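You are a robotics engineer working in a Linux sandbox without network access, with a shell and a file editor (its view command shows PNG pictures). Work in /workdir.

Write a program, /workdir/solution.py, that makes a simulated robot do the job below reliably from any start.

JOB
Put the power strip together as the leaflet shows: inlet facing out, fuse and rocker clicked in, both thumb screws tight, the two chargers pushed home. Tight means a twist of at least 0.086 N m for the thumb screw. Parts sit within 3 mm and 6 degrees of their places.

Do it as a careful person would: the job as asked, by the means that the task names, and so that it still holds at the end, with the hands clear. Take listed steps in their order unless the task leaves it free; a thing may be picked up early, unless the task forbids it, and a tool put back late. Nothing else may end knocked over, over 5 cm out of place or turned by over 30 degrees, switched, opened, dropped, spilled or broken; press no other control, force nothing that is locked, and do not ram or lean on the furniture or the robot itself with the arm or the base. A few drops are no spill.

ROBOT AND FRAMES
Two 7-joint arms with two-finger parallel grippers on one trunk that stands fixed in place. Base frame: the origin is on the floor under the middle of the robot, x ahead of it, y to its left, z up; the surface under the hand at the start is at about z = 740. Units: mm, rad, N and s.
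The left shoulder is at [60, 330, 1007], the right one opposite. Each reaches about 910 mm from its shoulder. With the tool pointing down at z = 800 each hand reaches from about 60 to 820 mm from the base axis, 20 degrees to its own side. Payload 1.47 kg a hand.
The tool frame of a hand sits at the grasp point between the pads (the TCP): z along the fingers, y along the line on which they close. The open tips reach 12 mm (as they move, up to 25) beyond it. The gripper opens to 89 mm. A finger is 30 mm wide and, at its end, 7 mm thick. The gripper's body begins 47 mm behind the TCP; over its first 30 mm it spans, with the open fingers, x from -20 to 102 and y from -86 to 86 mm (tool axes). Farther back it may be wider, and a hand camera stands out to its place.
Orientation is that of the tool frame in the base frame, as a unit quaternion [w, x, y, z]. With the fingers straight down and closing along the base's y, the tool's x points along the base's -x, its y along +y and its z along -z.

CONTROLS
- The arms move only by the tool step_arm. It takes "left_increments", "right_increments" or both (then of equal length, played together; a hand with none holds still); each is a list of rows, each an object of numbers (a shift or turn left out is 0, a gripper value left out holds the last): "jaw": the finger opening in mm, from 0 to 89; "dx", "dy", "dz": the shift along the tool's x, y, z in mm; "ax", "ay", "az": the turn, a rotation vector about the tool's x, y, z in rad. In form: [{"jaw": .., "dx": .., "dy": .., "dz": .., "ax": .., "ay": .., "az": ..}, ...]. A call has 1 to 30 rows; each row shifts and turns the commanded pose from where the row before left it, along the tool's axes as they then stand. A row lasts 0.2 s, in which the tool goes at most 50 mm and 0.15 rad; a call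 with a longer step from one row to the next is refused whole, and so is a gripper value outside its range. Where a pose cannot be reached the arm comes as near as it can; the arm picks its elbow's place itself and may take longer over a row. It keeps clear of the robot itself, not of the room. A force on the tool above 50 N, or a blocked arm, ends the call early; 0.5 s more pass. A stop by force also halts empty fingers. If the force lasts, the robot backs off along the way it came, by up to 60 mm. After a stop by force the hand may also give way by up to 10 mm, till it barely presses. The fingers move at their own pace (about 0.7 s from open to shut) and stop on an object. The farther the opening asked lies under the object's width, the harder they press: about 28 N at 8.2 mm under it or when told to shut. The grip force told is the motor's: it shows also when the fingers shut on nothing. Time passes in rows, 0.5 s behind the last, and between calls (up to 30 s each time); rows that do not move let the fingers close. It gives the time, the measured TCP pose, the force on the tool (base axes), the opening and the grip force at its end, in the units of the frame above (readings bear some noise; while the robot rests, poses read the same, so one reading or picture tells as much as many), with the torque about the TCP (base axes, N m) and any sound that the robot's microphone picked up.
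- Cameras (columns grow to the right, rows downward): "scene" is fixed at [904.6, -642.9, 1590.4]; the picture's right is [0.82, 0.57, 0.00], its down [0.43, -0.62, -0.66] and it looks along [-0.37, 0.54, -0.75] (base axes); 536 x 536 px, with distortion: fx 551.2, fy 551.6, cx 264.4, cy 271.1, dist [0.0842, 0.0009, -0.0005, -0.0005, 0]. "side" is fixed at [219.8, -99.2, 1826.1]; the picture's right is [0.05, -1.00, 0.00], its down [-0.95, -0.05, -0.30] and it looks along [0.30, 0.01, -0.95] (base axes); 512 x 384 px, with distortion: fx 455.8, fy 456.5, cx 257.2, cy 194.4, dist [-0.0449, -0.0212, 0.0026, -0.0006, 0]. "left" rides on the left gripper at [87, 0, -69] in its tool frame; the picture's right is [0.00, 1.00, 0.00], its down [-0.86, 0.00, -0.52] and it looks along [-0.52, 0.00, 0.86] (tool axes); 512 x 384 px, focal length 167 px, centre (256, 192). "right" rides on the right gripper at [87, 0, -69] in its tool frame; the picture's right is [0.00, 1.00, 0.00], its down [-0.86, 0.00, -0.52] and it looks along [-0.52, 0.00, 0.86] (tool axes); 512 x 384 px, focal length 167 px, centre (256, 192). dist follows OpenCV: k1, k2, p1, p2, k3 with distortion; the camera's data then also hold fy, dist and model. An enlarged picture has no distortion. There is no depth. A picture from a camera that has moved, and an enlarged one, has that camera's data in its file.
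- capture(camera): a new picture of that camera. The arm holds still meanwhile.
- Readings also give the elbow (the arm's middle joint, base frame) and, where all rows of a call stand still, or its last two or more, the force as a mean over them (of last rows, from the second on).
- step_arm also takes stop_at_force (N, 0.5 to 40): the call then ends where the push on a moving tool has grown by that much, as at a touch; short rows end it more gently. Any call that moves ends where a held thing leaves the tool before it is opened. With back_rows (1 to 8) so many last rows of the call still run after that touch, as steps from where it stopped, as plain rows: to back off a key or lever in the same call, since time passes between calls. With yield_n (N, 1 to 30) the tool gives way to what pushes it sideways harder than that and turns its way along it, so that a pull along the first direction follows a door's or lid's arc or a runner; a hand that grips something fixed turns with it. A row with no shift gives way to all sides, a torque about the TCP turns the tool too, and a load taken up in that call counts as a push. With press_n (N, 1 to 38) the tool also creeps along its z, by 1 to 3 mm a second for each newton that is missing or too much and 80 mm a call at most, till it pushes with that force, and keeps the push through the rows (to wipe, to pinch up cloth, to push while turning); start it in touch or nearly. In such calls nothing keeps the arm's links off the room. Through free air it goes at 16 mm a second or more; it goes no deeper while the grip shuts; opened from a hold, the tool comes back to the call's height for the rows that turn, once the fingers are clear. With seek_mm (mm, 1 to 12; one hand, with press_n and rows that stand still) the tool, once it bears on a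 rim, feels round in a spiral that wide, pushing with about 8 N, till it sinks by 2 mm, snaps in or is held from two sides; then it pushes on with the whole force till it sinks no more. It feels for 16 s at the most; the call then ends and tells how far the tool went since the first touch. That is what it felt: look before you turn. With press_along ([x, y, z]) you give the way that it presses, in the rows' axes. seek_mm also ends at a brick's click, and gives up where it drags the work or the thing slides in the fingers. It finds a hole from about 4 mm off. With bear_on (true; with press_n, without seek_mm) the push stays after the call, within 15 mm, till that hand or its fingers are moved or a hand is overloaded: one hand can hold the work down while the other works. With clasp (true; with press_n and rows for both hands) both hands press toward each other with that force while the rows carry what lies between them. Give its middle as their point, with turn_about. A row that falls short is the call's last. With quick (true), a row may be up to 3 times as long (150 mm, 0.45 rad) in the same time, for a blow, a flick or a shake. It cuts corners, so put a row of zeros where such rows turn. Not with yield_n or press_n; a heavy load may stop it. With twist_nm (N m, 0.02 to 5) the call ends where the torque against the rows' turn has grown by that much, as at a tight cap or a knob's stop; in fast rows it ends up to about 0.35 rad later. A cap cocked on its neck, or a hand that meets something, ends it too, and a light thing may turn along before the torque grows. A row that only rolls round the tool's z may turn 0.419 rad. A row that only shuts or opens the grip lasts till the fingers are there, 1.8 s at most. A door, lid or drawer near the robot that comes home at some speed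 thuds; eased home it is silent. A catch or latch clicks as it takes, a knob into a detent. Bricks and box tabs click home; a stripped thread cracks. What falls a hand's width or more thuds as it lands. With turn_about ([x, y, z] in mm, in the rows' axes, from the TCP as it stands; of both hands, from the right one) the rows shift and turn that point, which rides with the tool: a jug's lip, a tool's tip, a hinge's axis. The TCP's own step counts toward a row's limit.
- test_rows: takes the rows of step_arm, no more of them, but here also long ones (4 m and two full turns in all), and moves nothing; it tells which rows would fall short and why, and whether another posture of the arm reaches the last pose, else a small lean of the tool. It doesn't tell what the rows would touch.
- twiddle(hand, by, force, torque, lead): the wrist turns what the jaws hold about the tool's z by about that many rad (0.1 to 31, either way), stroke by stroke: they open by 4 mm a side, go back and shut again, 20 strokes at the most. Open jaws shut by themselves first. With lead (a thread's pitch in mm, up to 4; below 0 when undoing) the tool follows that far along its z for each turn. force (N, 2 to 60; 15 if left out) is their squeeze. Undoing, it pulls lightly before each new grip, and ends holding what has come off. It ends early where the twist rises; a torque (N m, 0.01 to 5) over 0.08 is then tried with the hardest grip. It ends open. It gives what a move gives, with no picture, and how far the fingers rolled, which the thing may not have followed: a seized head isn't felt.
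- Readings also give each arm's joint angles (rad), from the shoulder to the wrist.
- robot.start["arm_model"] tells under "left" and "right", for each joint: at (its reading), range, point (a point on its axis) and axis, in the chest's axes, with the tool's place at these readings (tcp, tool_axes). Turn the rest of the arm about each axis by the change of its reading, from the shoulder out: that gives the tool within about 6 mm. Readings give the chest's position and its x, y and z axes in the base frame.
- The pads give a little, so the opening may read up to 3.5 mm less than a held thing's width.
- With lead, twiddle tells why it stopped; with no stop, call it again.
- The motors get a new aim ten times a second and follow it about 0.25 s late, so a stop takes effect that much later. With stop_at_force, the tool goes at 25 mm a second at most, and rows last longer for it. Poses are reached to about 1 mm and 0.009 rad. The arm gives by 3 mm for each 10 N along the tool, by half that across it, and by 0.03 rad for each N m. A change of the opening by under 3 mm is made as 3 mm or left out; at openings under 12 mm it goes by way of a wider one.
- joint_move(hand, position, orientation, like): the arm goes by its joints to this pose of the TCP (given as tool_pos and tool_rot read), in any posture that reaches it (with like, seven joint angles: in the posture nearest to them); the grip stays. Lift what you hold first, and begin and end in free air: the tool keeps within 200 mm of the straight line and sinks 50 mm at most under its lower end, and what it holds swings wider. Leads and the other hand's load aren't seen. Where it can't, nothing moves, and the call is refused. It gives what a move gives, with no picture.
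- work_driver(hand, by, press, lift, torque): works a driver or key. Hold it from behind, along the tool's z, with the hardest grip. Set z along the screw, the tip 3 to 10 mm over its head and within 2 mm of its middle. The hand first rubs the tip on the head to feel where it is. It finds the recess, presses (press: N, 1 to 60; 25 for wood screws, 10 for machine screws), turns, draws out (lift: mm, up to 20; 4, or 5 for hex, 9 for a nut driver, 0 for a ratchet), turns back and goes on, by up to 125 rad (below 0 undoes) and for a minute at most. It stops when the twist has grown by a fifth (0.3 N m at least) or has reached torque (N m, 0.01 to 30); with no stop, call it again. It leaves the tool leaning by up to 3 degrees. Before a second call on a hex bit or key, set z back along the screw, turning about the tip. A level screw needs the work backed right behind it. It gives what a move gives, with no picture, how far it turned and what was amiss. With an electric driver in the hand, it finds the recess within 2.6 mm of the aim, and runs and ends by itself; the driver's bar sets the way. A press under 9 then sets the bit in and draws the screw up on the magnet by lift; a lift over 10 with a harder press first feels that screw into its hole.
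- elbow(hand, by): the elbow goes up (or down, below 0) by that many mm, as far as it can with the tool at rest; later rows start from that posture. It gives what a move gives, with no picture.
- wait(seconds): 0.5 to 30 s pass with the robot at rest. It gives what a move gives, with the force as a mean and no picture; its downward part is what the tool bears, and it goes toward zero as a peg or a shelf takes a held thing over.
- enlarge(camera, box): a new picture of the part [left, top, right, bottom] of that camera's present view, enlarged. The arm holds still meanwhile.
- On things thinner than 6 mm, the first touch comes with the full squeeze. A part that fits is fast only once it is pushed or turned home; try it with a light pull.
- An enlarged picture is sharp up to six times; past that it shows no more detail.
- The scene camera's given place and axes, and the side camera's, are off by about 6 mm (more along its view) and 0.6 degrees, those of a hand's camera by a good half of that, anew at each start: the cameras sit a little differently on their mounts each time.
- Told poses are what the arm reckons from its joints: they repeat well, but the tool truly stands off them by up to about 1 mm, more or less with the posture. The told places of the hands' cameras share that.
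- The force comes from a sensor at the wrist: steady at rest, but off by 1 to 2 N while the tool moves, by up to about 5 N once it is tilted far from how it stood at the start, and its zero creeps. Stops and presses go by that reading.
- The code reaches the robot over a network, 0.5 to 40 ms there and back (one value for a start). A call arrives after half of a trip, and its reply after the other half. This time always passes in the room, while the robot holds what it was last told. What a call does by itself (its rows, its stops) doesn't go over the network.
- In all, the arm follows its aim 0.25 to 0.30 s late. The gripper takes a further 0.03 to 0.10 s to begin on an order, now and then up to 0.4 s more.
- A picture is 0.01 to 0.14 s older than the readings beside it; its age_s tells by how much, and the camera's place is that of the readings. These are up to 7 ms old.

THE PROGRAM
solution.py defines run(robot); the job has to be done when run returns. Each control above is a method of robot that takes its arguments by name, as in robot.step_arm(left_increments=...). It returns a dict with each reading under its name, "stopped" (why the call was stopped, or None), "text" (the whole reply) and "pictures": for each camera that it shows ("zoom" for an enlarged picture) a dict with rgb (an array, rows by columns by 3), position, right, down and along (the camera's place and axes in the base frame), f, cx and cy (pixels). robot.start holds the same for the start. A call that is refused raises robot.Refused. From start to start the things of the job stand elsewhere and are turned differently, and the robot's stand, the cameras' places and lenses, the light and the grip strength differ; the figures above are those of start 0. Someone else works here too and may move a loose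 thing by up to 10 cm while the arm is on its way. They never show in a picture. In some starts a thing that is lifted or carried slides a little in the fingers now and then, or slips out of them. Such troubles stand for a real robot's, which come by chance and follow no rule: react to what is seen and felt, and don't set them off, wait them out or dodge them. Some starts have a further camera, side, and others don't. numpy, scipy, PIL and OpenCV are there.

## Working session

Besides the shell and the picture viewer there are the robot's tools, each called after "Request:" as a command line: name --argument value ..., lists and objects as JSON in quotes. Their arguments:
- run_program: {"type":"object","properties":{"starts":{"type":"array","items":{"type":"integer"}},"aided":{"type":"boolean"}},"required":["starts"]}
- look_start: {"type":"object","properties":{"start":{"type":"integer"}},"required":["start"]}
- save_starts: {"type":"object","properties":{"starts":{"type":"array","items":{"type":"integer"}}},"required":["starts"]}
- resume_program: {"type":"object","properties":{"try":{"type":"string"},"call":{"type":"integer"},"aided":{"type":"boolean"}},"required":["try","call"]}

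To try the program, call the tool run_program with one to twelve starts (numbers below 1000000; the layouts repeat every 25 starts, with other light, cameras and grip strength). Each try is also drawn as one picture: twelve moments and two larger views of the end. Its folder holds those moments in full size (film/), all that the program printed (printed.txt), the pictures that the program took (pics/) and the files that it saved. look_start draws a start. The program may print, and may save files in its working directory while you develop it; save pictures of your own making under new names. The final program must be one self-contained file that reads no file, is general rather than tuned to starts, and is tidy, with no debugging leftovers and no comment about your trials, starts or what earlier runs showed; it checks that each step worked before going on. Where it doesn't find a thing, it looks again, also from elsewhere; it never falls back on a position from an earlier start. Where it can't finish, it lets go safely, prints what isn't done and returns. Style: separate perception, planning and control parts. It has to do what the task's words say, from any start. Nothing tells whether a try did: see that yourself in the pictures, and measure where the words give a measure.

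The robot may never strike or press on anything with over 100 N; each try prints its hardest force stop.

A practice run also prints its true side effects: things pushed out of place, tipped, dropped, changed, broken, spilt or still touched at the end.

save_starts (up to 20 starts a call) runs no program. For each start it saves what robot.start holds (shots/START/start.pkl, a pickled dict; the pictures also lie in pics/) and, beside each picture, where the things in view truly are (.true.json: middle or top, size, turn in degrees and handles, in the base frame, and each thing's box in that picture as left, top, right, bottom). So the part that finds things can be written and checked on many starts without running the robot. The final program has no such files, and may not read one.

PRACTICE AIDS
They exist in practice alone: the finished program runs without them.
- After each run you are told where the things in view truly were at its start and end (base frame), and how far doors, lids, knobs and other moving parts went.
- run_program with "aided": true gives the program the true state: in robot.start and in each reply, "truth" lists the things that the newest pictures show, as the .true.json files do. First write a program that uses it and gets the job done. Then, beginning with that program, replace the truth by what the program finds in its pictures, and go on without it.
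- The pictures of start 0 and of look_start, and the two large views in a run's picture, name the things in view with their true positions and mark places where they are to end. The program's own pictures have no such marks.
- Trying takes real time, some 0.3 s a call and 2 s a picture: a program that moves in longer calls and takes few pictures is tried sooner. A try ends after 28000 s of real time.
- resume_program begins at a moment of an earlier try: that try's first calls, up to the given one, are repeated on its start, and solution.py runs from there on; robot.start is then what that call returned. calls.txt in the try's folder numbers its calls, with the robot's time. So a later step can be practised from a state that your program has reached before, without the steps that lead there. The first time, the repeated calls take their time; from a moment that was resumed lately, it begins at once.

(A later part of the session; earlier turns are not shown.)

```bash
cd /workdir && cat src/30_vision.py
```

```text
# ======================================================================================================================
# Perception
# ======================================================================================================================

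EDGE_DIRECTIONS = 8
TABLE_RGB = np.array([92, 115, 92], np.float32)
COLOURS = {
    "table": lambda r, b, light: (np.hypot(r + 0.21, b + 0.21) < 0.1) & (light > -1.2),
    "wood": lambda r, b, light: within(r, 0.08, 0.43) & within(b, -0.72, -0.28),
    "copper": lambda r, b, light: (r > 0.41) & within(r + b, -0.3, 0.15),
    "yellow": lambda r, b, light: (r > -0.12) & (r + b < -0.48) & (b < -0.55),
    "red": lambda r, b, light: r + b > 0.17,
    "blue": lambda r, b, light: (b - r > 0.25) & (b > 0.05),
    "green": lambda r, b, light: (r < -0.38) & (b < -0.26),
    "grey": lambda r, b, light: within(r + b, -0.26, 0.03) & within(r - b, -0.17, -0.012) & (light > -1.3),
    "white": lambda r, b, light: within(r + b, -0.26, 0.05) & within(r - b, 0.06, 0.26) & (light > -0.45),
    "black": lambda r, b, light: within(r + b, -0.27, 0.1) & within(r - b, -0.02, 0.18) & (light < -0.2),
    "steel": lambda r, b, light: within(r + b, -0.3, 0.08) & within(r - b, -0.04, 0.2) & (light > -0.8),
}


@dataclass
class Estimate:
    """A pose, the covariance of a nudge of it, and how well the picture bears it out (0 to 1)."""
    pose: np.ndarray
    covariance: np.ndarray
    edges: float = 0.0
    colour: float = 0.0
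    seen: float = 0.0

    @property
    def score(self):
        return self.edges * (0.25 + 0.75 * self.colour)


def covariance_of(shift, degrees):
    return np.diag(np.r_[np.ones(3) * shift, np.ones(3) * degrees * DEG] ** 2)


class Picture:
    """A hand camera's picture, its geometry, and the edges and colours in it."""

    def __init__(self, raw, tool, camera_in_tool, balance):
        self.rgb, self.balance = np.ascontiguousarray(raw["rgb"]), balance
        self.size = np.array(self.rgb.shape[1::-1])
        self.focal, self.centre = raw["f"], np.array([raw["cx"], raw["cy"]]) - 0.5
        self.tool, self.pose = tool, tool @ camera_in_tool
        self.eye = self.pose[:3, 3]
        self.smooth = cv2.GaussianBlur(self.rgb.astype(np.float32), (0, 0), 0.8)
        self.obstacles = []
        self._masks = {}

    def project(self, points):
        local = (points - self.eye) @ self.pose[:3, :3]
        return self.centre + self.focal * local[..., :2] / np.maximum(local[..., 2:], 1)

    def on_level(self, pixels, height):
        """Where the pixels' rays reach a height."""
        slopes = (np.asarray(pixels) - self.centre) / self.focal
        rays = slopes @ self.pose[:3, :2].T + self.pose[:3, 2]
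        return self.eye + rays * (height - self.eye[2]) / np.minimum(rays[..., 2:], -0.01)

    def scale_at(self, point):
        """Pixels per mm."""
        return self.focal / max((point - self.eye) @ self.pose[:3, 2], 1)

    def contains(self, pixels, margin=3):
        return ((pixels >= margin) & (pixels < self.size - 1 - margin)).all(-1)

    def hidden(self, points, obstacles):
        """Whether each point lies behind one of these shapes, each given with its pose and a margin."""
        hidden = np.zeros(len(points), bool)
        for shape, pose, grown in obstacles:
            hidden |= shape.hides(carry(inverse(pose), points), carry(inverse(pose), self.eye), grown)
        return hidden

    def shows(self, points):
        return self.contains(self.project(points)) & ~self.hidden(points, self.obstacles)

    def flow(self, points, pivot):
        """How the points' pixels move with a nudge about the pivot: points x 2 x 6."""
        moves = np.concatenate([np.broadcast_to(np.eye(3), (len(points), 3, 3)),
                                np.cross(np.eye(3), (points - pivot)[:, None])], 1)
        return (self.project(points[:, None] + 1e-4 * moves) - self.project(points)[:, None]).swapaxes(1, 2) * 1e4

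    def outline(self, shape, pose, most):
        """A shape's visible edge points, their pixels and normals, and the share of its edges that they are."""
        points, tangents = shape.edges_facing(carry(inverse(pose), self.eye))
        ahead, points = carry(pose, points + tangents), carry(pose, points)
        pixels = self.project(points)
        along, inside = self.project(ahead) - pixels, self.contains(pixels)
        index = np.flatnonzero(inside & (length(np.cross(ahead - points, unit(points - self.eye))) > 0.3))
        index = index[some_of(len(index), most)]
        bare = index[~self.hidden(points[index], [(shape, pose, -0.01)])]
        index = bare[self.shows(points[bare])]
        return (points[index], pixels[index], unit(along[index])[:, ::-1] * [1, -1],
                inside.mean() * len(index) / max(len(bare), 1))

    def surface(self, shape, pose, most):
        points, normals, colours = shape.faces
        facing = dot(normals, unit(carry(inverse(pose), self.eye) - points)) > 0.35
        points = carry(pose, points)
        index = np.flatnonzero(facing & self.contains(self.project(points)))
        index = index[some_of(len(index), most)]
        index = index[~self.hidden(points[index], [(shape, pose, -0.01), *self.obstacles])]
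        return points[index], colours[index]

    def silhouette(self, solids, pose, grown):
        mask = np.zeros(self.rgb.shape[:2], np.uint8)
        for solid in solids:
            corners = corners_of(replace(solid, low=solid.low - grown, high=solid.high + grown))
            cv2.fillConvexPoly(mask, cv2.convexHull(np.int32(np.rint(self.project(carry(pose, corners))))), 1)
        return mask > 0

    def edges_across(self, pixels, normals, reach):
        """Places and strengths (0 to 1) of the edges met along each normal, to a fraction of a pixel."""
        steps = np.arange(-reach - 2, reach + 3)
        grid = pixels[:, None] + steps[:, None] * normals[:, None]
        beside = (normals[:, ::-1] * [1, -1])[:, None]
        profile = sum(cv2.remap(self.smooth, (grid + k * beside).astype(np.float32), None, cv2.INTER_LINEAR,
                                borderMode=cv2.BORDER_REPLICATE) for k in (-2, 0, 2)) / 3
        slope = length(profile[:, 2:] - profile[:, :-2]) / 2
        before, at, after = slope[:, :-2], slope[:, 1:-1], slope[:, 2:]
        peak = (at >= before) & (at > after)
        places = steps[2:-2] + peak * 0.5 * (before - after) / np.minimum(before - 2 * at + after, -1e-6)
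        return places, peak * at ** 2 / (at ** 2 + 40)

    @cached_property
    def edge_distances(self):
        """For each direction, every pixel's distance to the nearest edge of about that direction."""
        levels = cv2.GaussianBlur(np.sqrt(self.smooth + 8) * 40, (0, 0), 0.7)
        dx, dy = cv2.Sobel(levels, cv2.CV_32F, 1, 0), cv2.Sobel(levels, cv2.CV_32F, 0, 1)
        low = 30 + 1.5 * np.median(np.hypot(dx[::4, ::4], dy[::4, ::4]))
        rows, columns = np.nonzero(cv2.Canny(dx.astype(np.int16), dy.astype(np.int16), low, 1.5 * low, L2gradient=True))
        doubled = np.angle(((dx[rows, columns] + 1j * dy[rows, columns]) ** 2).sum(1))
        distances = np.empty((EDGE_DIRECTIONS, *self.rgb.shape[:2]), np.float32)
        for k in range(EDGE_DIRECTIONS):
            alike = np.cos(doubled - 2 * np.pi * k / EDGE_DIRECTIONS) > 0.68
            blank = np.ones(self.rgb.shape[:2], np.uint8)
            blank[rows[alike], columns[alike]] = 0
            distances[k] = np.minimum(cv2.distanceTransform(blank, cv2.DIST_L2, 3), 99)
        return distances

    def _indices(self, pixels):
        whole = np.clip(np.rint(pixels), 0, self.size - 1).astype(np.int32)
        return whole[..., 1], whole[..., 0]

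    def edge_support(self, pixels, normals, tolerance):
        """The share of the points (second last axis) that lie on edges of their own direction."""
        directions = np.rint(heading(normals.T) / np.pi * EDGE_DIRECTIONS).astype(int) % EDGE_DIRECTIONS
        distances = self.edge_distances[(directions, *self._indices(pixels))]
        return np.clip(1.5 - distances / tolerance, 0, 1).mean(-1)

    def colour_support(self, pixels, colours):
        """The share of the points (second last axis) that have their colour; small patches count for more."""
        rows, columns = self._indices(pixels)
        names, counts = np.unique(colours, return_counts=True)
        shares = [self.mask(name)[rows[..., colours == name], columns[..., colours == name]].mean(-1) for name in names]
        return np.average(shares, axis=0, weights=np.sqrt(counts))

    @cached_property
    def tints(self):
        """Logs of red over green, of blue over green and of the brightness over the table's."""
        red, green, blue = cv2.split(np.log(cv2.blur(self.smooth, (3, 3)) * self.balance + 6))
        return red - green, blue - green, np.maximum(np.maximum(red, green), blue) - np.log(TABLE_RGB[1] + 6)

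    def mask(self, colour):
        if colour not in self._masks:
            self._masks[colour] = COLOURS[colour](*self.tints)
        return self._masks[colour]


def search(picture, shape, poses, radius, plane=(X, Y), keep=3):
    """Slides each pose within a plane to where it suits the picture best, and gives the best few."""
    found = []
    for pose in poses:
        edges, _, normals, seen = picture.outline(shape, pose, 220)
        faces, colours = picture.surface(shape, pose, 80)
        if len(edges) < 8 or not len(faces):
            continue
        points = np.vstack([edges, faces])
        pixels = picture.project(points).astype(np.float32)
        flows = np.array([picture.project(points + axis) - pixels for axis in plane], np.float32)
        scale, span, best = picture.scale_at(edges.mean(0)), radius, np.zeros(2)
        while True:
            pitch = max(span / 5, 1.5 / scale)
            steps = pitch * np.arange(-np.ceil(span / pitch), np.ceil(span / pitch) + 1)
            shifts = best + np.stack(np.meshgrid(steps, steps), -1).reshape(-1, 2)
            moved = pixels + np.tensordot(shifts.astype(np.float32), flows, 1)
            scores = (picture.edge_support(moved[:, :len(edges)], normals, max(2.5, 0.7 * pitch * scale))
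                      * (0.25 + picture.colour_support(moved[:, len(edges):], colours)))
            best, span = shifts[scores.argmax()], pitch
            if pitch * scale < 2:
                break
        found.append((scores.max() * seen ** 0.25, shifted(pose, best @ plane)))
    return [pose for _, pose in sorted(found, key=lambda item: -item[0])[:keep]]


def fit(picture, shape, pose, prior, reaches=(6, 4, 3, 2)):
    """Draws the shape's edges onto the picture's, from a pose nearby, weighed against a prior estimate."""
    prior_weight = np.linalg.inv(prior.covariance)
    for reach in reaches:
        points, pixels, normals, seen = picture.outline(shape, pose, 900)
        if len(points) < 8:
            return Estimate(prior.pose, prior.covariance)
        places, strengths = picture.edges_across(pixels, normals, reach)
        slopes = np.einsum("ni,nij->nj", normals, picture.flow(points, pose[:3, 3]))
        pull, step = prior_weight @ offset(prior.pose, pose), np.zeros(6)
        for blur in np.geomspace(0.5 * reach, 0.3 * reach, 4):
            odds = strengths * np.exp(-0.5 * ((places - (slopes @ step)[:, None]) / blur) ** 2)
            total = odds.sum(1) + 1e-9
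            weighted = slopes.T * (total / (total + 0.3) * min(1.5, 120 / len(points)))
            weight = weighted @ slopes + prior_weight
            step = np.linalg.solve(weight, weighted @ (dot(odds, places) / total) + pull)
        pose = nudged(pose, step)
    faces, colours = picture.surface(shape, pose, 300)
    return Estimate(pose, np.linalg.inv(weight), seen=seen,
                    edges=picture.edge_support(pixels + normals * (slopes @ step)[:, None], normals, 1.6),
                    colour=picture.colour_support(picture.project(faces), colours) if len(faces) else 0.0)


def best_fit(picture, shape, poses, radius, covariance, plane=(X, Y), keep=3):
    """The best of the fits that begin within a radius of these poses."""
    fits = [fit(picture, shape, pose, Estimate(pose, covariance))
            for pose in search(picture, shape, poses, radius, plane, keep)]
    return max(fits, key=lambda estimate: estimate.score, default=Estimate(poses[0], covariance))


def plainest(margin, *estimates):
    """The best of some fits, given from the most expected to the least: each has to beat the one before by a margin."""
    return estimates[np.argmax([estimate.edges - margin * rank for rank, estimate in enumerate(estimates)])]


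class Camera:
    """A hand's camera. It learns its place on the hand from pictures of the fingers."""

    def __init__(self, robot, arm):
        self.robot, self.arm = robot, arm
        self.in_tool, self.doubt = CAMERA_IN_TOOL, covariance_of(6, 0.6)
        self.told_offsets = []
        self.balance = np.ones(3, np.float32)

    def picture_from(self, raw):
        """The told place of the camera is steadier than the tool's readings, so the tool's pose is taken from it."""
        axes = Rotation.from_matrix(np.array([raw["right"], raw["down"], raw["along"]]).T).as_matrix()
        told = frame(axes, raw["position"])
        self.told_offsets.append(offset(inverse(self.arm.pose) @ told, CAMERA_IN_TOOL))
        tool = told @ inverse(nudged(CAMERA_IN_TOOL, np.median(self.told_offsets, 0)))
        picture = Picture(raw, tool, self.in_tool, self.balance)
        opening = round(self.arm.opening)
        picture.obstacles = [(hand_shape(opening, opening, with_camera=False), tool @ FINGER_AXES, 0.6)]
        return picture

    def _enlarge(self, centre, zoom):
        half = np.array([256, 192]) / zoom
        centre = np.clip(centre, half, (512, 384) - half)
        reply = self.robot.enlarge(camera=self.arm.hand, box=np.r_[centre - half, centre + half].tolist())
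        return reply["pictures"]["zoom"]

    def picture(self, centre, zoom):
        return self.picture_from(self._enlarge(centre, zoom))

    def panorama(self):
        """The view ahead of the fingers, put together from four enlarged pictures."""
        tiles = [[self._enlarge((column, row), 256 / 88) for column in (168, 344)] for row in (66, 198)]
        rgb = np.vstack([np.hstack([tile["rgb"] for tile in row]) for row in tiles])
        return self.picture_from({**tiles[0][0], "rgb": rgb})

    def faces(self, point):
        x, y, z = carry(inverse(self.arm.pose @ self.in_tool), point)
        return abs(x) < 1.3 * z and -1.05 * z < y < 0.7 * z

    def picture_of(self, points, margin, least_zoom=1.0):
        """A picture as large as will hold the points, with a margin in mm around them."""
        local = carry(inverse(self.arm.pose @ self.in_tool), np.reshape(points, (-1, 3)))
        scale = 167.4 / np.maximum(local[:, 2:], 20)
        low = np.maximum(((local[:, :2] - margin) * scale).min(0), (-256, -192))
        high = np.minimum(((local[:, :2] + margin) * scale).max(0), (256, 120))
        zoom = np.clip(((512, 384) / np.maximum(high - low, 1)).min(), least_zoom, 6)
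        return self.picture((low + high) / 2 + (256, 192), zoom)

    def learn_colours(self, picture):
        """Takes the table, the commonest greenish colour, as the reference."""
        pixels = picture.smooth[::3, ::3].reshape(-1, 3)
        tints = np.log((pixels[:, ::2] + 6) / (pixels[:, 1:2] + 6))
        greenish = (tints.sum(1) < -0.25) & (tints.max(1) < -0.03)
        self.balance = TABLE_RGB / np.median(pixels[greenish], 0)

    def learn_place(self, picture):
        """Corrects the camera's place by where the fingers show. Tells whether they were made out."""
        shape, expected = finger_shape(self.arm.opening), picture.tool @ FINGER_AXES
        picture.obstacles = []
        axes = np.kron(np.eye(2), picture.tool[:3, :3])
        prior = Estimate(expected, axes @ self.doubt @ axes.T)
        leeway = min(2.5 * np.sqrt(self.doubt[:3, :3].trace()), 12)
        poses = [shifted(expected, depth * picture.pose[:3, 2]) for depth in spread(-leeway, leeway, 2)]
        seen = max((fit(picture, shape, pose, prior)
                    for pose in search(picture, shape, poses, leeway, picture.pose[:3, :2].T)),
                   key=lambda estimate: estimate.edges, default=prior)
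        if seen.edges < 0.3:
            return False
        self.in_tool = FINGER_AXES @ inverse(seen.pose) @ picture.pose
        self.doubt = axes.T @ seen.covariance @ axes
        return True

    def study_fingers(self):
        """Refines the camera's place by pictures of the fingertips: of each alone, once it is roughly known."""
        tip = corners_of(box(16, around(self.arm.opening / 2 + 5, 6), around(fingertip(self.arm.opening) - 8, 8), ""))
        tips = [tip, tip * [1, -1, 1]]
        for points in tips if self.doubt[:3, :3].trace() < 4 and self.arm.opening > 20 else [np.vstack(tips)]:
            self.learn_place(self.picture_of(carry(self.arm.pose, points), 2 + np.sqrt(self.doubt[:3, :3].trace())))
```

```bash
cd /workdir && cat src/40_scene.py src/50_reach.py
```

```text
FIXTURES = (BASE, RACK, CRADLE, LEAFLET)
COUNTS = {BASE: 1, RACK: 1, COVER: 1, CUP: 4, GREEN_CHARGER: 1, YELLOW_CHARGER: 1, SWITCH: 1, RAIL: 2, BAR: 1, INLET: 1,
          ROCKER: 1, CRADLE: 1, SCREW: 2, FUSE: 1}
DULL = ("white", "grey", "black")
LIKELY, CERTAIN = 0.36, 0.68
LYING_FLAT = covariance_of((5, 5, 0.4), (0.1, 0.1, 6))
LEANING = covariance_of((4, 4, 0.4), 3)
LYING_ANYHOW = covariance_of(4, 5)


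@dataclass(eq=False)
class Thing:
    kind: Kind
    pose: np.ndarray
    score: float = 1.0
    seated: bool = False

    @property
    def position(self):
        return self.pose[:3, 3]

    @property
    def points(self):
        return carry(self.pose, self.kind.shape.points)

    @property
    def loose(self):
        return not self.seated and self.kind not in FIXTURES

    def encloses(self, point):
        return within(carry(inverse(self.pose), point), self.kind.shape.low - 1, self.kind.shape.high + 1).all()


def resting(kind, rotation, place, level):
    """The pose in which a thing so turned lies on a level."""
    return frame(rotation, (*place[:2], level - (kind.shape.points @ rotation[2]).min()))


def nearest_rest(kind, rotation):
    ups = np.array([rotation @ twin[:3, :3] @ up for up in kind.rests for twin in kind.twins])
    return turn(aligning(ups[ups[:, 2].argmax()], Z)) @ rotation


def footprints(kind, up, points):
    """The rotations and places in which a thing, with this side up, covers most of the points on the table."""
    cell, laid = max(2.0, kind.shape.radius / 40), turn(aligning(up, Z))
    coloured = np.vstack([corners_of(s) for s in kind.shape.solids if s.colour == kind.colour]) @ laid.T
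    middle, size = (coloured.max(0) + coloured.min(0)) / 2, np.ptp(coloured, axis=0)
    half_turn = kind.reversible or (kind.symmetry > 1 and abs(up[2]) == 1)
    found = []
    for yaw in spread(0, np.pi if half_turn else 2 * np.pi, min(5 / kind.shape.radius, 0.26)):
        local = points[:, :2] @ turn(yaw * Z)[:2, :2] / cell
        origin = local.min(0) - 2
        cells = np.int32(np.rint(local - origin))
        counts = np.zeros(cells.max(0) + 3, np.float32)
        np.add.at(counts, tuple(cells.T), 1)
        counts = cv2.boxFilter(counts, -1, np.int32(size[1::-1] / cell / 2 + 0.5) * 2 + 1, normalize=False,
                               borderType=cv2.BORDER_CONSTANT)
        best = np.argwhere(counts > 0.97 * counts.max())
        best = best[length(best - best.mean(0)).argmin()]
        found.append((counts.max(), turn(yaw * Z) @ laid, turn(yaw * Z) @ (np.r_[(best + origin) * cell, 0] - middle)))
    most = max(count for count, _, _ in found)
    return [(rotation, place) for count, rotation, place in sorted(found, key=lambda f: -f[0]) if count > 0.72 * most]


class Scene:
    """What is known of the table and the things on it."""

    def __init__(self):
        self.things = []
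        self.table_low, self.table_high = np.full(2, np.inf), np.full(2, -np.inf)
        self.white_borders = np.empty((0, 3))

    def of_kind(self, kind):
        return [thing for thing in self.things if thing.kind is kind]

    def missing(self):
        return [kind for kind, count in COUNTS.items() if len(self.of_kind(kind)) < count]

    def ground(self, points):
        """The height of the table, or of what is fixed on it, under each point. Rims don't count."""
        heights = np.full(len(points), float(TABLE))
        for thing in self.things:
            if not thing.loose and thing.kind is not LEAFLET:
                shape, local = thing.kind.shape, carry(inverse(thing.pose), points)
                over = (np.abs(local[:, None, :2] - shape.middles[:, :2]) < shape.halves[:, :2] - 3).all(2)
                tops = thing.position[2] + shape.middles[:, 2] + shape.halves[:, 2]
                heights = np.maximum(heights, (over * tops).max(1))
        return heights

    def close_up(self, camera, points, margin, without=()):
        """A picture of the points, told what else may stand before them."""
        picture = camera.picture_of(points, margin)
        middle = np.mean(points, 0)
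        picture.obstacles += [(thing.kind.shape, thing.pose, -1.0) for thing in self.things
                              if thing not in without and thing.kind is not LEAFLET
                              and thing.kind.shape.gap_to(carry(inverse(thing.pose), middle)[None], 99) < 99]
        return picture

    def learn_table(self, picture):
        """Widens the table's known bounds by the largest patch of its colour."""
        mask = cv2.morphologyEx(np.uint8(picture.mask("table")), cv2.MORPH_OPEN, np.ones((7, 7)))
        contours = cv2.findContours(mask, cv2.RETR_EXTERNAL, cv2.CHAIN_APPROX_NONE)[0]
        if contours:
            border = picture.on_level(max(contours, key=cv2.contourArea)[:, 0], TABLE)[:, :2]
            low, high = np.percentile(border, (2, 98), axis=0)
            self.table_low, self.table_high = np.minimum(self.table_low, low), np.maximum(self.table_high, high)

    def unexplained(self, picture, kind):
        """The pixels of a kind's colour that neither the hand nor a known thing accounts for."""
        hand, hand_pose, _ = picture.obstacles[0]
        fingers = [solid for solid in hand.solids if solid.high[1] > -40]
        mask = picture.mask(kind.colour) & ~picture.silhouette(fingers, hand_pose, 1)
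        for thing in self.things:
            doubtful = thing.kind is kind and thing.score <= CERTAIN and not thing.seated
            if not doubtful and (thing.kind, kind) != (LEAFLET, COVER):
                solids = [s for s in thing.kind.shape.solids
                          if s.colour == kind.colour or thing.kind is LEAFLET or (thing.loose and kind.colour in DULL)]
                mask &= ~picture.silhouette(solids, thing.pose, 2)
        return cv2.morphologyEx(np.uint8(mask), cv2.MORPH_OPEN, np.ones((3, 3)))

    def likeliest_blob(self, picture, kind, tried):
        """The pixels of the patch on the table that comes nearest to such a thing in size."""
        mask = self.unexplained(picture, kind) * ~tried
        labels = cv2.connectedComponents(cv2.dilate(mask, np.ones((5, 5))))[1]
        pixels, labels, blobs = np.c_[columns, rows], labels[rows, columns], []
        usual = min((kind.shape.faces[2] == kind.colour).sum() * kind.shape.spacing ** 2,
                    np.prod(np.sort(kind.shape.high - kind.shape.low)[1:]))
        for label in np.flatnonzero(np.bincount(labels) > 20):
            blob = pixels[labels == label]
            middle = picture.on_level(blob.mean(0), TABLE + 10)
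            size = len(blob) / picture.scale_at(middle) ** 2 / usual
            if within(size, 0.15, 7) and within(middle[:2], self.table_low - 15, self.table_high + 15).all():
                blobs.append((abs(np.log(size)), blob))
        return min(blobs, key=lambda item: item[0], default=(0, None))[1]

    def refit(self, picture, kind, pose, radius):
        """Fits a thing near a pose, on whatever lies under it: flat, unless the picture shows that it isn't."""
        def grounded(place, rotation):
            slope, result = (picture.eye - place) / (picture.eye[2] - place[2]), frame(rotation, place)
            for stage in range(1 if kind in FIXTURES else 3):
                points = carry(result, kind.shape.points)
                result = shifted(result, ((self.ground(points) if stage else TABLE) - points[:, 2]).max() * slope)
            return result

        free = best_fit(picture, kind.shape, [pose, grounded(pose[:3, 3], pose[:3, :3])], radius, LYING_ANYHOW)
        place, rotation = free.pose[:3, 3], free.pose[:3, :3]
        flat, leaning = (fit(picture, kind.shape, start, Estimate(start, covariance)) for start, covariance in (
            (grounded(place, nearest_rest(kind, rotation)), LYING_FLAT), (grounded(place, rotation), LEANING)))
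        return flat if kind in FIXTURES else plainest(0.02 + 1 / kind.shape.radius, flat, leaning, free)

    def identify(self, camera, picture, kind, blob):
        """Looks closely at a patch and fits the thing to it, in each way that it may lie."""
        best, close = None, None
        level = TABLE if kind in FIXTURES else self.ground(picture.on_level([blob.mean(0)], TABLE + 10))[0]
        doubtful = [thing for thing in self.of_kind(kind) if thing.score <= CERTAIN]
        for up in kind.rests:
            heights = kind.shape.faces[0] @ up
            points = picture.on_level(blob[some_of(len(blob), 1500)], level + np.median(heights) - heights.min())
            poses = [resting(kind, rotation, place, level) for rotation, place in footprints(kind, up, points)]
            close = close or self.close_up(camera, carry(poses[0], kind.shape.corners), 14, doubtful)
            estimate = best_fit(close, kind.shape, poses, 8 + kind.shape.radius / 12, LYING_ANYHOW, keep=4)
            best = estimate if best is None or estimate.score > best.score else best
            if best.score > CERTAIN + 0.1:
                break
        return self.refit(close, kind, best.pose, 3) if best.score > 0.6 * LIKELY else best

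    def add(self, kind, estimate):
        """Keeps the likeliest of a kind, and of things in one place."""
        new = Thing(kind, estimate.pose, estimate.score * estimate.seen ** 0.3)
        rivals = [thing for thing in self.things if not thing.seated and thing.loose == new.loose
                  and (thing.encloses(new.position) or new.encloses(thing.position))]
        if len(set(self.of_kind(kind)) - set(rivals)) == COUNTS[kind]:
            rivals.append(min(self.of_kind(kind), key=lambda thing: thing.score + thing.seated))
        if all(rival.score < new.score and not rival.seated for rival in rivals):
            self.things = [thing for thing in self.things if thing not in rivals] + [new]

    def follow(self, camera, thing):
        """Measures a thing anew if it is in view, and forgets it if it has gone. Tells whether it was seen."""
        if not camera.faces(thing.position):
            return False
        picture = self.close_up(camera, carry(thing.pose, thing.kind.shape.corners), 12, [thing])
        if picture.outline(thing.kind.shape, thing.pose, 200)[3] < 0.5:
            return False
        estimate = self.refit(picture, thing.kind, thing.pose, 9)
        if estimate.score < max(LIKELY - 0.06, 0.55 * thing.score):
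            self.things.remove(thing)
            return False
        thing.pose, thing.score = estimate.pose, estimate.score
        return True

    def scan(self, camera):
        """Looks over the camera's view for what is missing or in doubt, and measures anew what lies loose there."""
        picture, known = camera.panorama(), [thing for thing in self.things if thing.loose]
        self.learn_table(picture)
        for kind, count in COUNTS.items():
            for thing in self.of_kind(kind):
                if thing in known and length(thing.position[:2] - picture.eye[:2]) < 220:
                    self.follow(camera, thing)
            tried = np.zeros(picture.rgb.shape[:2], bool)
            for _ in range(count + 3):
                sure = sum(thing.score > CERTAIN or thing.seated for thing in self.of_kind(kind))
                blob = self.likeliest_blob(picture, kind, tried) if sure < count else None
                if blob is None:
                    break
                estimate = self.identify(camera, picture, kind, blob)
                covered = picture.silhouette(kind.shape.solids, estimate.pose, 2.5)
                tried |= covered
                if estimate.score < 0.6 * LIKELY or covered[blob[:, 1], blob[:, 0]].mean() < 0.15:
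                    tried[blob[:, 1], blob[:, 0]] = True
                if estimate.score > LIKELY and estimate.seen > 0.45:
                    self.add(kind, estimate)
        self.find_leaflet(picture)

    def find_leaflet(self, picture):
        """Its foot is the longest straight border, facing the robot, between the table and a large white patch."""
        self.things = [thing for thing in self.things if thing.kind is not LEAFLET]
        white = cv2.morphologyEx(self.unexplained(picture, LEAFLET), cv2.MORPH_CLOSE, np.ones((9, 9)))
        white = cv2.morphologyEx(white, cv2.MORPH_OPEN, np.ones((25, 25)))
        rows, columns = np.nonzero(cv2.dilate(white, np.ones((9, 9))) * picture.mask("table"))
        self.white_borders = np.unique(np.vstack(
            [self.white_borders, np.rint(picture.on_level(np.c_[columns, rows], TABLE) / 4) * 4]), axis=0)
        points = self.white_borders[within(self.white_borders[:, 0] - self.table_low[0], 250, 600)]
        for thing in self.of_kind(COVER):
            points = points[(np.abs(carry(inverse(thing.pose), points)) > COVER.shape.high + 12)[:, :2].any(1)]
        lines = [(yaw, points[np.abs(ahead - at) < 5]) for yaw in np.arange(-40, 41) * DEG
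                 for ahead in [points @ turn(yaw * Z)[:, 0]] for at in np.unique(np.rint(ahead / 4) * 4)]
        yaw, foot = max(lines, key=lambda line: len(line[1]), default=(0, ()))
        if len(foot) > 40:
            middle = np.percentile(foot, (2, 98), axis=0).mean(0)
            self.things.append(Thing(LEAFLET, frame(turn(yaw * Z) @ turn(LEAFLET_LEAN * Y), middle)))


# ======================================================================================================================
# Planning
# ======================================================================================================================

SHOULDERS = {"left": np.array([60.0, 330, 1007]), "right": np.array([60.0, -330, 1007])}
JOINT_SIGNS = {"left": np.array([-1, 1, -1, 1, -1, 1, -1]), "right": np.ones(7)}
JOINTS_LOW = np.array([-3.05, -2.02, -3.05, -0.05, -3.05, -1.66, -3.05])
JOINTS_HIGH = np.array([3.05, 2.06, 3.05, 3.16, 3.05, 3.1, 3.05])
UPPER_ARM, FOREARM, WRIST_TO_TCP = np.array([[52.5, 0, 293], [-77.5, 0, 342.5], [-76, 0, 246.8]])
STRAIGHT_ELBOW = 0.3998
FINGERS_DOWN = turn(np.pi * X)
UNDERSIDE = np.vstack([-Z, *(turn(a * Z) @ unit(X - dip * Z) for dip in (0, 1) for a in spread(0, 2 * np.pi, 0.8))])


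def turns(axis, angles):
    return Rotation.from_rotvec(np.multiply.outer(angles, axis)).as_matrix()


def arm_at(hand, joints):
    """For each row of joint angles: the tool's pose, and points on the underside of the arm."""
    q = (joints * JOINT_SIGNS[hand]).T
    upper = turns(Z, q[0]) @ turns(Y, q[1]) @ turns(Z, q[2])
    fore = upper @ turns(Y, q[3])
    last = fore @ turns(Z, q[4]) @ turns(Y, q[5])
    elbow = SHOULDERS[hand] + upper @ UPPER_ARM
    wrist = elbow + fore @ FOREARM
    tools = np.tile(np.eye(4), (len(joints), 1, 1))
    tools[:, :3, :3], tools[:, :3, 3] = last @ turns(Z, q[6] + np.pi), wrist + last @ WRIST_TO_TCP
    balls = ((elbow, 90), (wrist - 170 * fore[..., 2], 65), (wrist, 80), (tools[:, :3, 3] - 240 * last[..., 2], 50))
    return tools, np.hstack([centre[:, None] + radius * UNDERSIDE for centre, radius in balls])


def postures(hand, tool):
    """Joint angles that give the tool this pose, one set for each roll of the wrist, and how awkward each is."""
    roll, branch = np.tile(np.linspace(-2.85, 2.85, 229), 2), np.repeat([1, -1], 229)
    last = tool[:3, :3] @ turns(Z, -roll - np.pi)
    reach = tool[:3, 3] - last @ WRIST_TO_TCP - SHOULDERS[hand]
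    upper_length, fore_length, out = length(UPPER_ARM), length(FOREARM), unit(reach)
    stretch = (dot(reach, reach) - upper_length ** 2 - fore_length ** 2) / (2 * upper_length * fore_length)
    bend = np.arccos(np.clip(stretch, -1, 1)) + STRAIGHT_ELBOW
    slant = np.arctan2(*(UPPER_ARM + turns(Y, bend) @ FOREARM).T[::2])
    across = last[..., 1] - dot(last[..., 1], out)[:, None] * out
    cosine = -dot(last[..., 1], out) / np.tan(bend - slant) / length(across)
    sine = branch * np.sqrt(np.maximum(1 - cosine ** 2, 0))
    inward = unit(cosine[:, None] * across + sine[:, None] * np.cross(out, across))
    upper = np.stack([inward, np.cross(out, inward), out], -1) @ turns(Y, -slant)
    wrist = (upper @ turns(Y, bend)).swapaxes(1, 2) @ last
    side = np.where(upper[:, 2, 0] < 0, 1, -1)
    joints = JOINT_SIGNS[hand] * np.c_[
        np.arctan2(side * upper[:, 1, 2], side * upper[:, 0, 2]), side * np.arccos(np.clip(upper[:, 2, 2], -1, 1)),
        np.arctan2(side * upper[:, 2, 1], -side * upper[:, 2, 0]), bend, np.arctan2(-wrist[:, 0, 1], wrist[:, 1, 1]),
        np.arctan2(-wrist[:, 2, 0], wrist[:, 2, 2]), roll]
    level = unit(np.cross(Z, out))
    swivel = np.arctan2(dot(inward, level), -dot(inward, np.cross(out, level)))
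    awkward = (0.5 * swivel ** 2 + 0.08 * joints[:, 4] ** 2 + 0.02 * roll ** 2 + 4 * np.maximum(stretch - 0.85, 0)
               + 1.5 * np.maximum(0.4 - np.abs(joints[:, 5]), 0) ** 2)
    possible = (within(stretch, -0.75, 0.985) & (np.abs(cosine) < 1) & (np.abs(swivel) < 1.3)
                & within(joints, JOINTS_LOW + 0.15, JOINTS_HIGH - 0.15).all(1))
    return joints[possible], awkward[possible]


class Room:
    """What the arm, the hand and a held part have to keep clear of."""
    CELL, CELLS, CORNER = 5, (300, 480), np.array([-200, -1200])

    def __init__(self, scene, without=()):
        self.scene = scene
        self.points = np.vstack([np.empty((0, 3)), *(thing.points for thing in scene.things if thing not in without)])
        self.places = self.CORNER + self.CELL * np.stack(np.indices(self.CELLS), -1)
        tops = np.full(self.CELLS, TABLE, np.float32)
        np.maximum.at(tops, self.cells(self.points), self.points[:, 2])
        bare = (tops == TABLE) & within(self.places, scene.table_low, scene.table_high).all(2)
        self.elbow_room = self.CELL * cv2.distanceTransform(np.uint8(bare), cv2.DIST_L2, 5)
        tops[~within(self.places[..., 1], min(scene.table_low[1], -600), max(scene.table_high[1], 600))] = 2000
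        self.heights = cv2.dilate(tops, cv2.getStructuringElement(cv2.MORPH_ELLIPSE, (7, 7)))

    def cells(self, points):
        index = np.clip(np.int32(np.rint((points[..., :2] - self.CORNER) / self.CELL)), 0, np.array(self.CELLS) - 1)
        return index[..., 0], index[..., 1]

    def headroom(self, points):
        """The least height of the points (second last axis) over what is under or close beside them."""
        return (points[..., 2] - self.heights[self.cells(points)]).min(-1)

    def gap(self, tool, shut, opened, most=6):
        """The distance, if under most, between the hand and the nearest thing."""
        return hand_shape(round(shut), round(opened)).gap_to(carry(inverse(tool @ FINGER_AXES), self.points), most)

    def posture(self, hand, tool, like=None):
        """The best joint angles for a pose, or the nearest to given ones, and their cost; none and inf if none do."""
        joints, costs = postures(hand, tool)
        if not len(joints):
            return None, np.inf
        costs = costs if like is None else 0.2 * costs + length(joints - like) ** 2
        costs[self.headroom(arm_at(hand, joints)[1]) < 15] = np.inf
        return (joints[costs.argmin()] if costs.min() < np.inf else None), costs.min()

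    def rise_needed(self, tool, load):
        """How far the tool has to go up before it and its load (points in its axes) can be moved about."""
        return max(25 - self.headroom(carry(tool, load)), 0)

    def passable(self, hand, start, end, load):
        tools, undersides = arm_at(hand, np.linspace(start, end, 3 + int(30 * np.abs(end - start).max())))
        heights = self.headroom(np.array([carry(tool, load) for tool in tools]))
        return self.headroom(undersides)[1:].min() > 5 and heights.min() > min(12, heights[0] - 3, heights[-1] - 3)

    def way(self, hand, start, end, load):
        """Postures to pass through, up to the end: as low a way as is free, drawn in toward the robot if need be."""
        ends = list(zip(arm_at(hand, np.array([start, end]))[0], (start, end)))
        for inward, up in ((0, 0), (0, 40), (60, 30), (0, 90), (140, 70), (60, 160), (240, 130), (160, 260)):
            first, second = (self.posture(hand, shifted(tool, up * Z - min(inward, tool[0, 3] - 330) * X), joints)[0]
                             for tool, joints in ends)
            for vias in ([first], [second], [first, second]) if up else ([],):
                stations = [start, *vias, end]
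                if all(via is not None for via in vias) and all(
                        self.passable(hand, a, b, load) for a, b in itertools.pairwise(stations)):
                    return stations[1:]
        return None


def viewpoint(room, hand, point, distance, yaw):
    """A pose of the tool that has its camera over a point, or as nearly over it as the arm reaches."""
    rotation = turn(yaw * Z) @ FINGERS_DOWN @ turn(10 * DEG * Y)
    upright = frame(rotation, point + distance * Z - rotation @ CAMERA_IN_TOOL[:3, 3])
    for lean in np.arange(0, 50, 7) * DEG:
        tool = swung(upright, lean * unit(np.cross(Z, SHOULDERS[hand] - point)), point)
        if not room.rise_needed(tool, hand_outline(0, WIDEST)) and room.posture(hand, tool)[1] < 1:
            return tool
    return None
```

```bash
cd /workdir && cat src/60_plan.py src/70_arm.py
```

```text
LEAST_PLAY = 5
STOP_COST = 1.5
PAD_HALF_WIDTH, PAD_INSET = 15, 1.5


@dataclass
class Grip:
    """The tool's pose in a part's axes, the part's width between the pads, and how poor the hold is."""
    tool: np.ndarray
    width: float
    cost: float

    def opening(self, play=LEAST_PLAY):
        return max(self.width + play, 12)


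def grips_on_pinch(kind, pinch, axis):
    """Grips on two opposite faces: from all round, shallow and deep, and with the pads' middles or their sides."""
    middle, half = (pinch.low + pinch.high) / 2, (pinch.high - pinch.low) / 2
    across, width = np.eye(3)[axis], 2 * half[axis]
    face = np.array(list(itertools.product(*([0] if i == axis else spread(-half[i], half[i], 1) for i in range(3)))))
    hand = hand_shape(round(width) + 2, round(width) + LEAST_PLAY)
    for angle, flip in itertools.product(np.arange(24) * 15 * DEG, (1,) if kind.symmetry == ROUND else (1, -1)):
        ahead = turn(angle * across) @ np.roll(across, 1)
        axes = np.array([np.cross(flip * across, ahead), flip * across, ahead]).T
        sideways, _, deep = (face @ axes).T
        for reach, slide in itertools.product((3, 5, 7, 9, 12, 15, 18, 22, 26), (0, 6, -6, 11, -11)):
            tip = deep.min() + reach
            inset = np.minimum(PAD_HALF_WIDTH - np.abs(sideways - slide), tip - PAD_INSET - deep)
            touched = face[inset > 0]
            tool = frame(axes, middle + axes @ (slide, 0, tip - fingertip(width)))
            if len(touched) > 3 and hand.gap_to(carry(inverse(tool @ FINGER_AXES), kind.shape.points), 1) > 0.3:
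                lever = length(np.cross(touched.mean(0) + middle, across))
                cost = (2.5 + 0.1 * lever) / length(touched.std(0)) + 2 / inset.max() + 0.025 * abs(slide)
                yield Grip(tool, width, cost)


@lru_cache(maxsize=None)
def grips_of(kind):
    """A kind's grips, and the same as arrays: tool poses, costs, and the corners of the hands."""
    grips = [replace(grip, cost=grip.cost + drawback) for pinch, axis, drawback in kind.pinches
             for grip in grips_on_pinch(kind, pinch, axis)]
    least = min(grip.cost for grip in grips)
    grips = [grip for grip in grips if grip.cost < least + 2.5]
    outlines = [carry(grip.tool, hand_outline(grip.width, grip.opening())) for grip in grips]
    return grips, np.array([grip.tool for grip in grips]), np.array([grip.cost for grip in grips]), np.array(outlines)


class Placement:
    """A part at a pose, and what it costs either hand to hold it there by each grip.

    The costs begin as low estimates and are worked out in full only for the grips that come into question."""

    def __init__(self, room, kind, pose, lean_weight=0.6):
        self.room, self.kind, self.pose = room, kind, pose
        self.grips, tools, self.grip_costs, outlines = grips_of(kind)
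        twins = pose @ kind.twins
        cants = np.abs(twins[:, 2, :3] @ tools[:, :3, 1].T)
        self.twins = twins[(cants < 0.55).any(1)]
        tools = self.twins[:, None] @ tools
        lean, cant = np.arccos(np.clip(-tools[..., 2, 2], -1, 1)), np.abs(tools[..., 2, 1])
        height = np.einsum("gpi,ti->tgp", outlines, self.twins[:, 2, :3]).min(2) + pose[2, 3] - TABLE
        costs = np.where((height > 0.1) & (lean < 92 * DEG) & (cant < 0.55),
                         lean_weight * lean ** 2 + 3 * cant + 0.6 / np.clip(height, 1, 4), np.inf)
        flanges = tools[..., :3, 3] - WRIST_TO_TCP[2] * tools[..., :3, 2]
        self.costs = np.array([costs + np.interp(length(flanges - SHOULDERS[hand]), (660, 725), (0, 0.3), right=np.inf)
                               for hand in HANDS], np.float32)
        self.lowest = self.costs.min(1, initial=np.inf)
        self.joints = {}

    def work_out(self, hand, twin, grip):
        tool, width = self.twins[twin] @ self.grips[grip].tool, self.grips[grip].width
        gap, joints, cost = self.room.gap(tool, width, self.grips[grip].opening()), None, np.inf
        if gap > 0.2:
            joints, cost = self.room.posture(HANDS[hand], tool)
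        else:
            self.costs[:, twin, grip] = np.inf
        self.joints[hand, twin, grip] = joints
        self.costs[hand, twin, grip] += cost + 2.5 / (gap + 0.3) - 0.39
        self.lowest[:, grip] = self.costs[:, :, grip].min(1)

    def hold(self, hand, grip):
        """The cheapest way for a hand to hold the part by a grip, or None if its cost had to be put up first."""
        key = hand, self.costs[hand, :, grip].argmin(), grip
        return Hold(self.twins[key[1]], self.joints[key]) if key in self.joints else self.work_out(*key)


@dataclass
class Hold:
    part: np.ndarray
    joints: np.ndarray


@dataclass
class Transfer:
    """One carry of a part: which hand takes it how, where from and where to."""
    hand: str
    grip: Grip
    source: Hold
    target: Hold
    cost: float
    final: bool = True


def transfer_costs(source, target):
    return source.lowest + source.grip_costs + target.lowest


def best_transfer(source, target, limit):
    while True:
        costs = transfer_costs(source, target)
        hand, grip = np.unravel_index(costs.argmin(), costs.shape)
        if costs[hand, grip] >= limit:
            return None
        first = source.hold(hand, grip)
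        second = first and target.hold(hand, grip)
        if second:
            return Transfer(HANDS[hand], source.grips[grip], first, second, costs[hand, grip])


def table_stops(room, kind, near):
    """Free places to put a part down, in each way that it can lie: close to a point, and where both hands reach."""
    places = room.places[::4, ::4][room.elbow_room[::4, ::4] > 25]
    reaches = np.array([length(places - SHOULDERS[hand][:2]) for hand in HANDS])
    drawbacks = (0.1 * np.abs(reaches.min(0) - 480) + 0.03 * length(places - near[:2]),
                 0.15 * np.maximum(reaches.max(0), 560))
    for up, yaw in itertools.product(kind.rests[:1], spread(0, 2 * np.pi, 30 * DEG) + 15 * DEG):
        rotation = turn(yaw * Z) @ turn(aligning(up, Z))
        outline = (kind.shape.points[some_of(len(kind.shape.points), 80)] @ rotation.T)[:, :2]
        space = np.minimum(room.elbow_room[room.cells(places[:, None] + outline)].min(1), 55)
        for index in {(space - drawback - 1e3 * (space < 15)).argmax() for drawback in drawbacks}:
            yield Placement(room, kind, resting(kind, rotation, places[index], TABLE))


def plan_transfer(room, thing, goal):
    """The first carry of the cheapest route to a goal pose: direct, or by way of the table."""
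    source, target = Placement(room, thing.kind, thing.pose), Placement(room, thing.kind, goal, lean_weight=1.0)
    best = best_transfer(source, target, 9)
    limit = best.cost if best else 16
    if limit > 2 * source.grip_costs.min() + STOP_COST + 1:
        stops = list(table_stops(room, thing.kind, thing.position))
        while stops:
            bounds = [transfer_costs(source, stop).min() + transfer_costs(stop, target).min() for stop in stops]
            stop = stops.pop(np.argmin(bounds))
            if min(bounds) + STOP_COST >= limit:
                break
            first = best_transfer(source, stop, limit - STOP_COST - transfer_costs(stop, target).min())
            second = first and best_transfer(stop, target, limit - STOP_COST - first.cost)
            if second:
                best = replace(first, cost=first.cost + STOP_COST + second.cost, final=False)
                limit = best.cost - 0.2
    return best


def plan_touch(room, busy_hand, point, opening, most_lean):
    """The hand, the tool's pose and the posture for bringing the fingertips down on a point."""
    options = []
    for hand, lean, yaw in itertools.product(HANDS, np.arange(0, most_lean + 0.01, 10 * DEG), np.arange(12) * 30 * DEG):
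        rotation = turn(lean * unit(np.cross(Z, SHOULDERS[hand] - point))) @ turn(yaw * Z) @ FINGERS_DOWN
        tips = hand_outline(opening, opening) @ rotation.T
        tool = frame(rotation, point - tips[tips[:, 2] < tips[:, 2].min() + 1.5].mean(0))
        joints, cost = room.posture(hand, tool)
        cost += 4 * lean + 20 * abs(rotation[2, 0]) + 0.3 * (hand != busy_hand)
        if cost < np.inf:
            options.append((cost + 2.5 / (room.gap(tool, opening, opening) + 0.3), hand, tool, joints))
    return min(options, key=lambda option: option[0])[1:] if options else None


# ======================================================================================================================
# Control
# ======================================================================================================================

BRISK, WARY, GENTLE = 30, 5, 1.2    # mm a row


class Trouble(Exception):
    """A step didn't go as it should."""


class Refusal(Trouble):
    """The robot won't make a move."""


def poses_between(start, goal, stride):
    step = offset(goal, start)
    count = int(max(length(step[:3]) / stride, length(step[3:]) / 0.1)) + 1
    return [nudged(start, step * (k + 1) / count) for k in range(count)]


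class Arm:
    """An arm's readings and its plain moves."""

    def __init__(self, robot, hand):
        self.robot, self.hand = robot, hand
        self.camera = Camera(robot, self)
        self._read(robot.start)
        self.aim = self.pose

    def _read(self, reply):
        rotation = Rotation.from_quat(np.roll(reply[f"{self.hand}_tool_rot"], -1)).as_matrix()
        self.pose = frame(rotation, reply[f"{self.hand}_tool_pos"])
        self.joints = np.array(reply[f"{self.hand}_joint angles"])
        self.force = np.array(reply[f"{self.hand}_contact_force"])
        self.opening = max(reply[f"{self.hand}_grip_width"], 0)

    def _call(self, control, **arguments):
        try:
            reply = control(**arguments)
        except self.robot.Refused as refusal:
            raise Refusal(f"a move was refused: {refusal}") from None
        self._read(reply)
        return reply

    def follow(self, poses, jaw=None, **options):
        """Moves through the poses, a row for each, and gives the last reply."""
        for first in range(0, len(poses), 30):
            rows = []
            for pose in poses[first:first + 30]:
                step, self.aim = offset(inverse(self.aim) @ pose, np.eye(4)), pose
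                rows.append(dict(zip(("dx", "dy", "dz", "ax", "ay", "az"), step.tolist())))
            if jaw is not None:
                rows[0]["jaw"] = float(min(jaw, WIDEST))
            reply = self._call(self.robot.step_arm, **{f"{self.hand}_increments": rows}, **options)
            if reply["stopped"] or "out of reach" in reply["text"] or "press_n" in options:
                self.aim = self.pose
                break
        return reply

    def move(self, goal, stride=BRISK, **options):
        return self.follow(poses_between(self.aim, goal, stride), **options)

    def settle(self, goal, along):
        """The arm lands a little off each time: aims again till it is on the spot in a direction that matters."""
        for dither in (0, 0.25, -0.25, 0.4, -0.4, 0.1, -0.1, 0.3, -0.3):
            missing = (goal - self.pose)[:3, 3]
            if abs(missing @ along) < 0.2 and length(missing[:2]) < 0.6:
                break
            self.move(shifted(goal, 0.4 * missing + dither * Z))

    def set_jaw(self, opening):
        self.follow([self.aim] * int(1 + abs(opening - self.opening) / 25), jaw=opening)

    def swing(self, joints):
        """Goes to a posture by the joints, in pieces over which the tool keeps close to a straight line."""
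        tools = arm_at(self.hand, np.linspace(self.joints, joints, 9))[0]
        places = tools[:, :3, 3]
        if (length(places - np.linspace(places[0], places[-1], 9)).max() > 120
                or places[:, 2].min() < places[[0, -1], 2].min() - 30):
            self.swing((self.joints + joints) / 2)
            return self.swing(joints)
        reply = self._call(self.robot.joint_move, hand=self.hand, position=places[-1].tolist(), like=joints.tolist(),
                           orientation=np.roll(Rotation.from_matrix(tools[-1, :3, :3]).as_quat(), 1).tolist())
        self.aim = self.pose if reply["stopped"] else tools[-1]
        if reply["stopped"]:
            raise Trouble(f"the arm was stopped on its way: {reply['stopped']}")

    def twiddle(self, **arguments):
        reply = self._call(self.robot.twiddle, hand=self.hand, **arguments)
        self.aim = self.pose
        return reply
```

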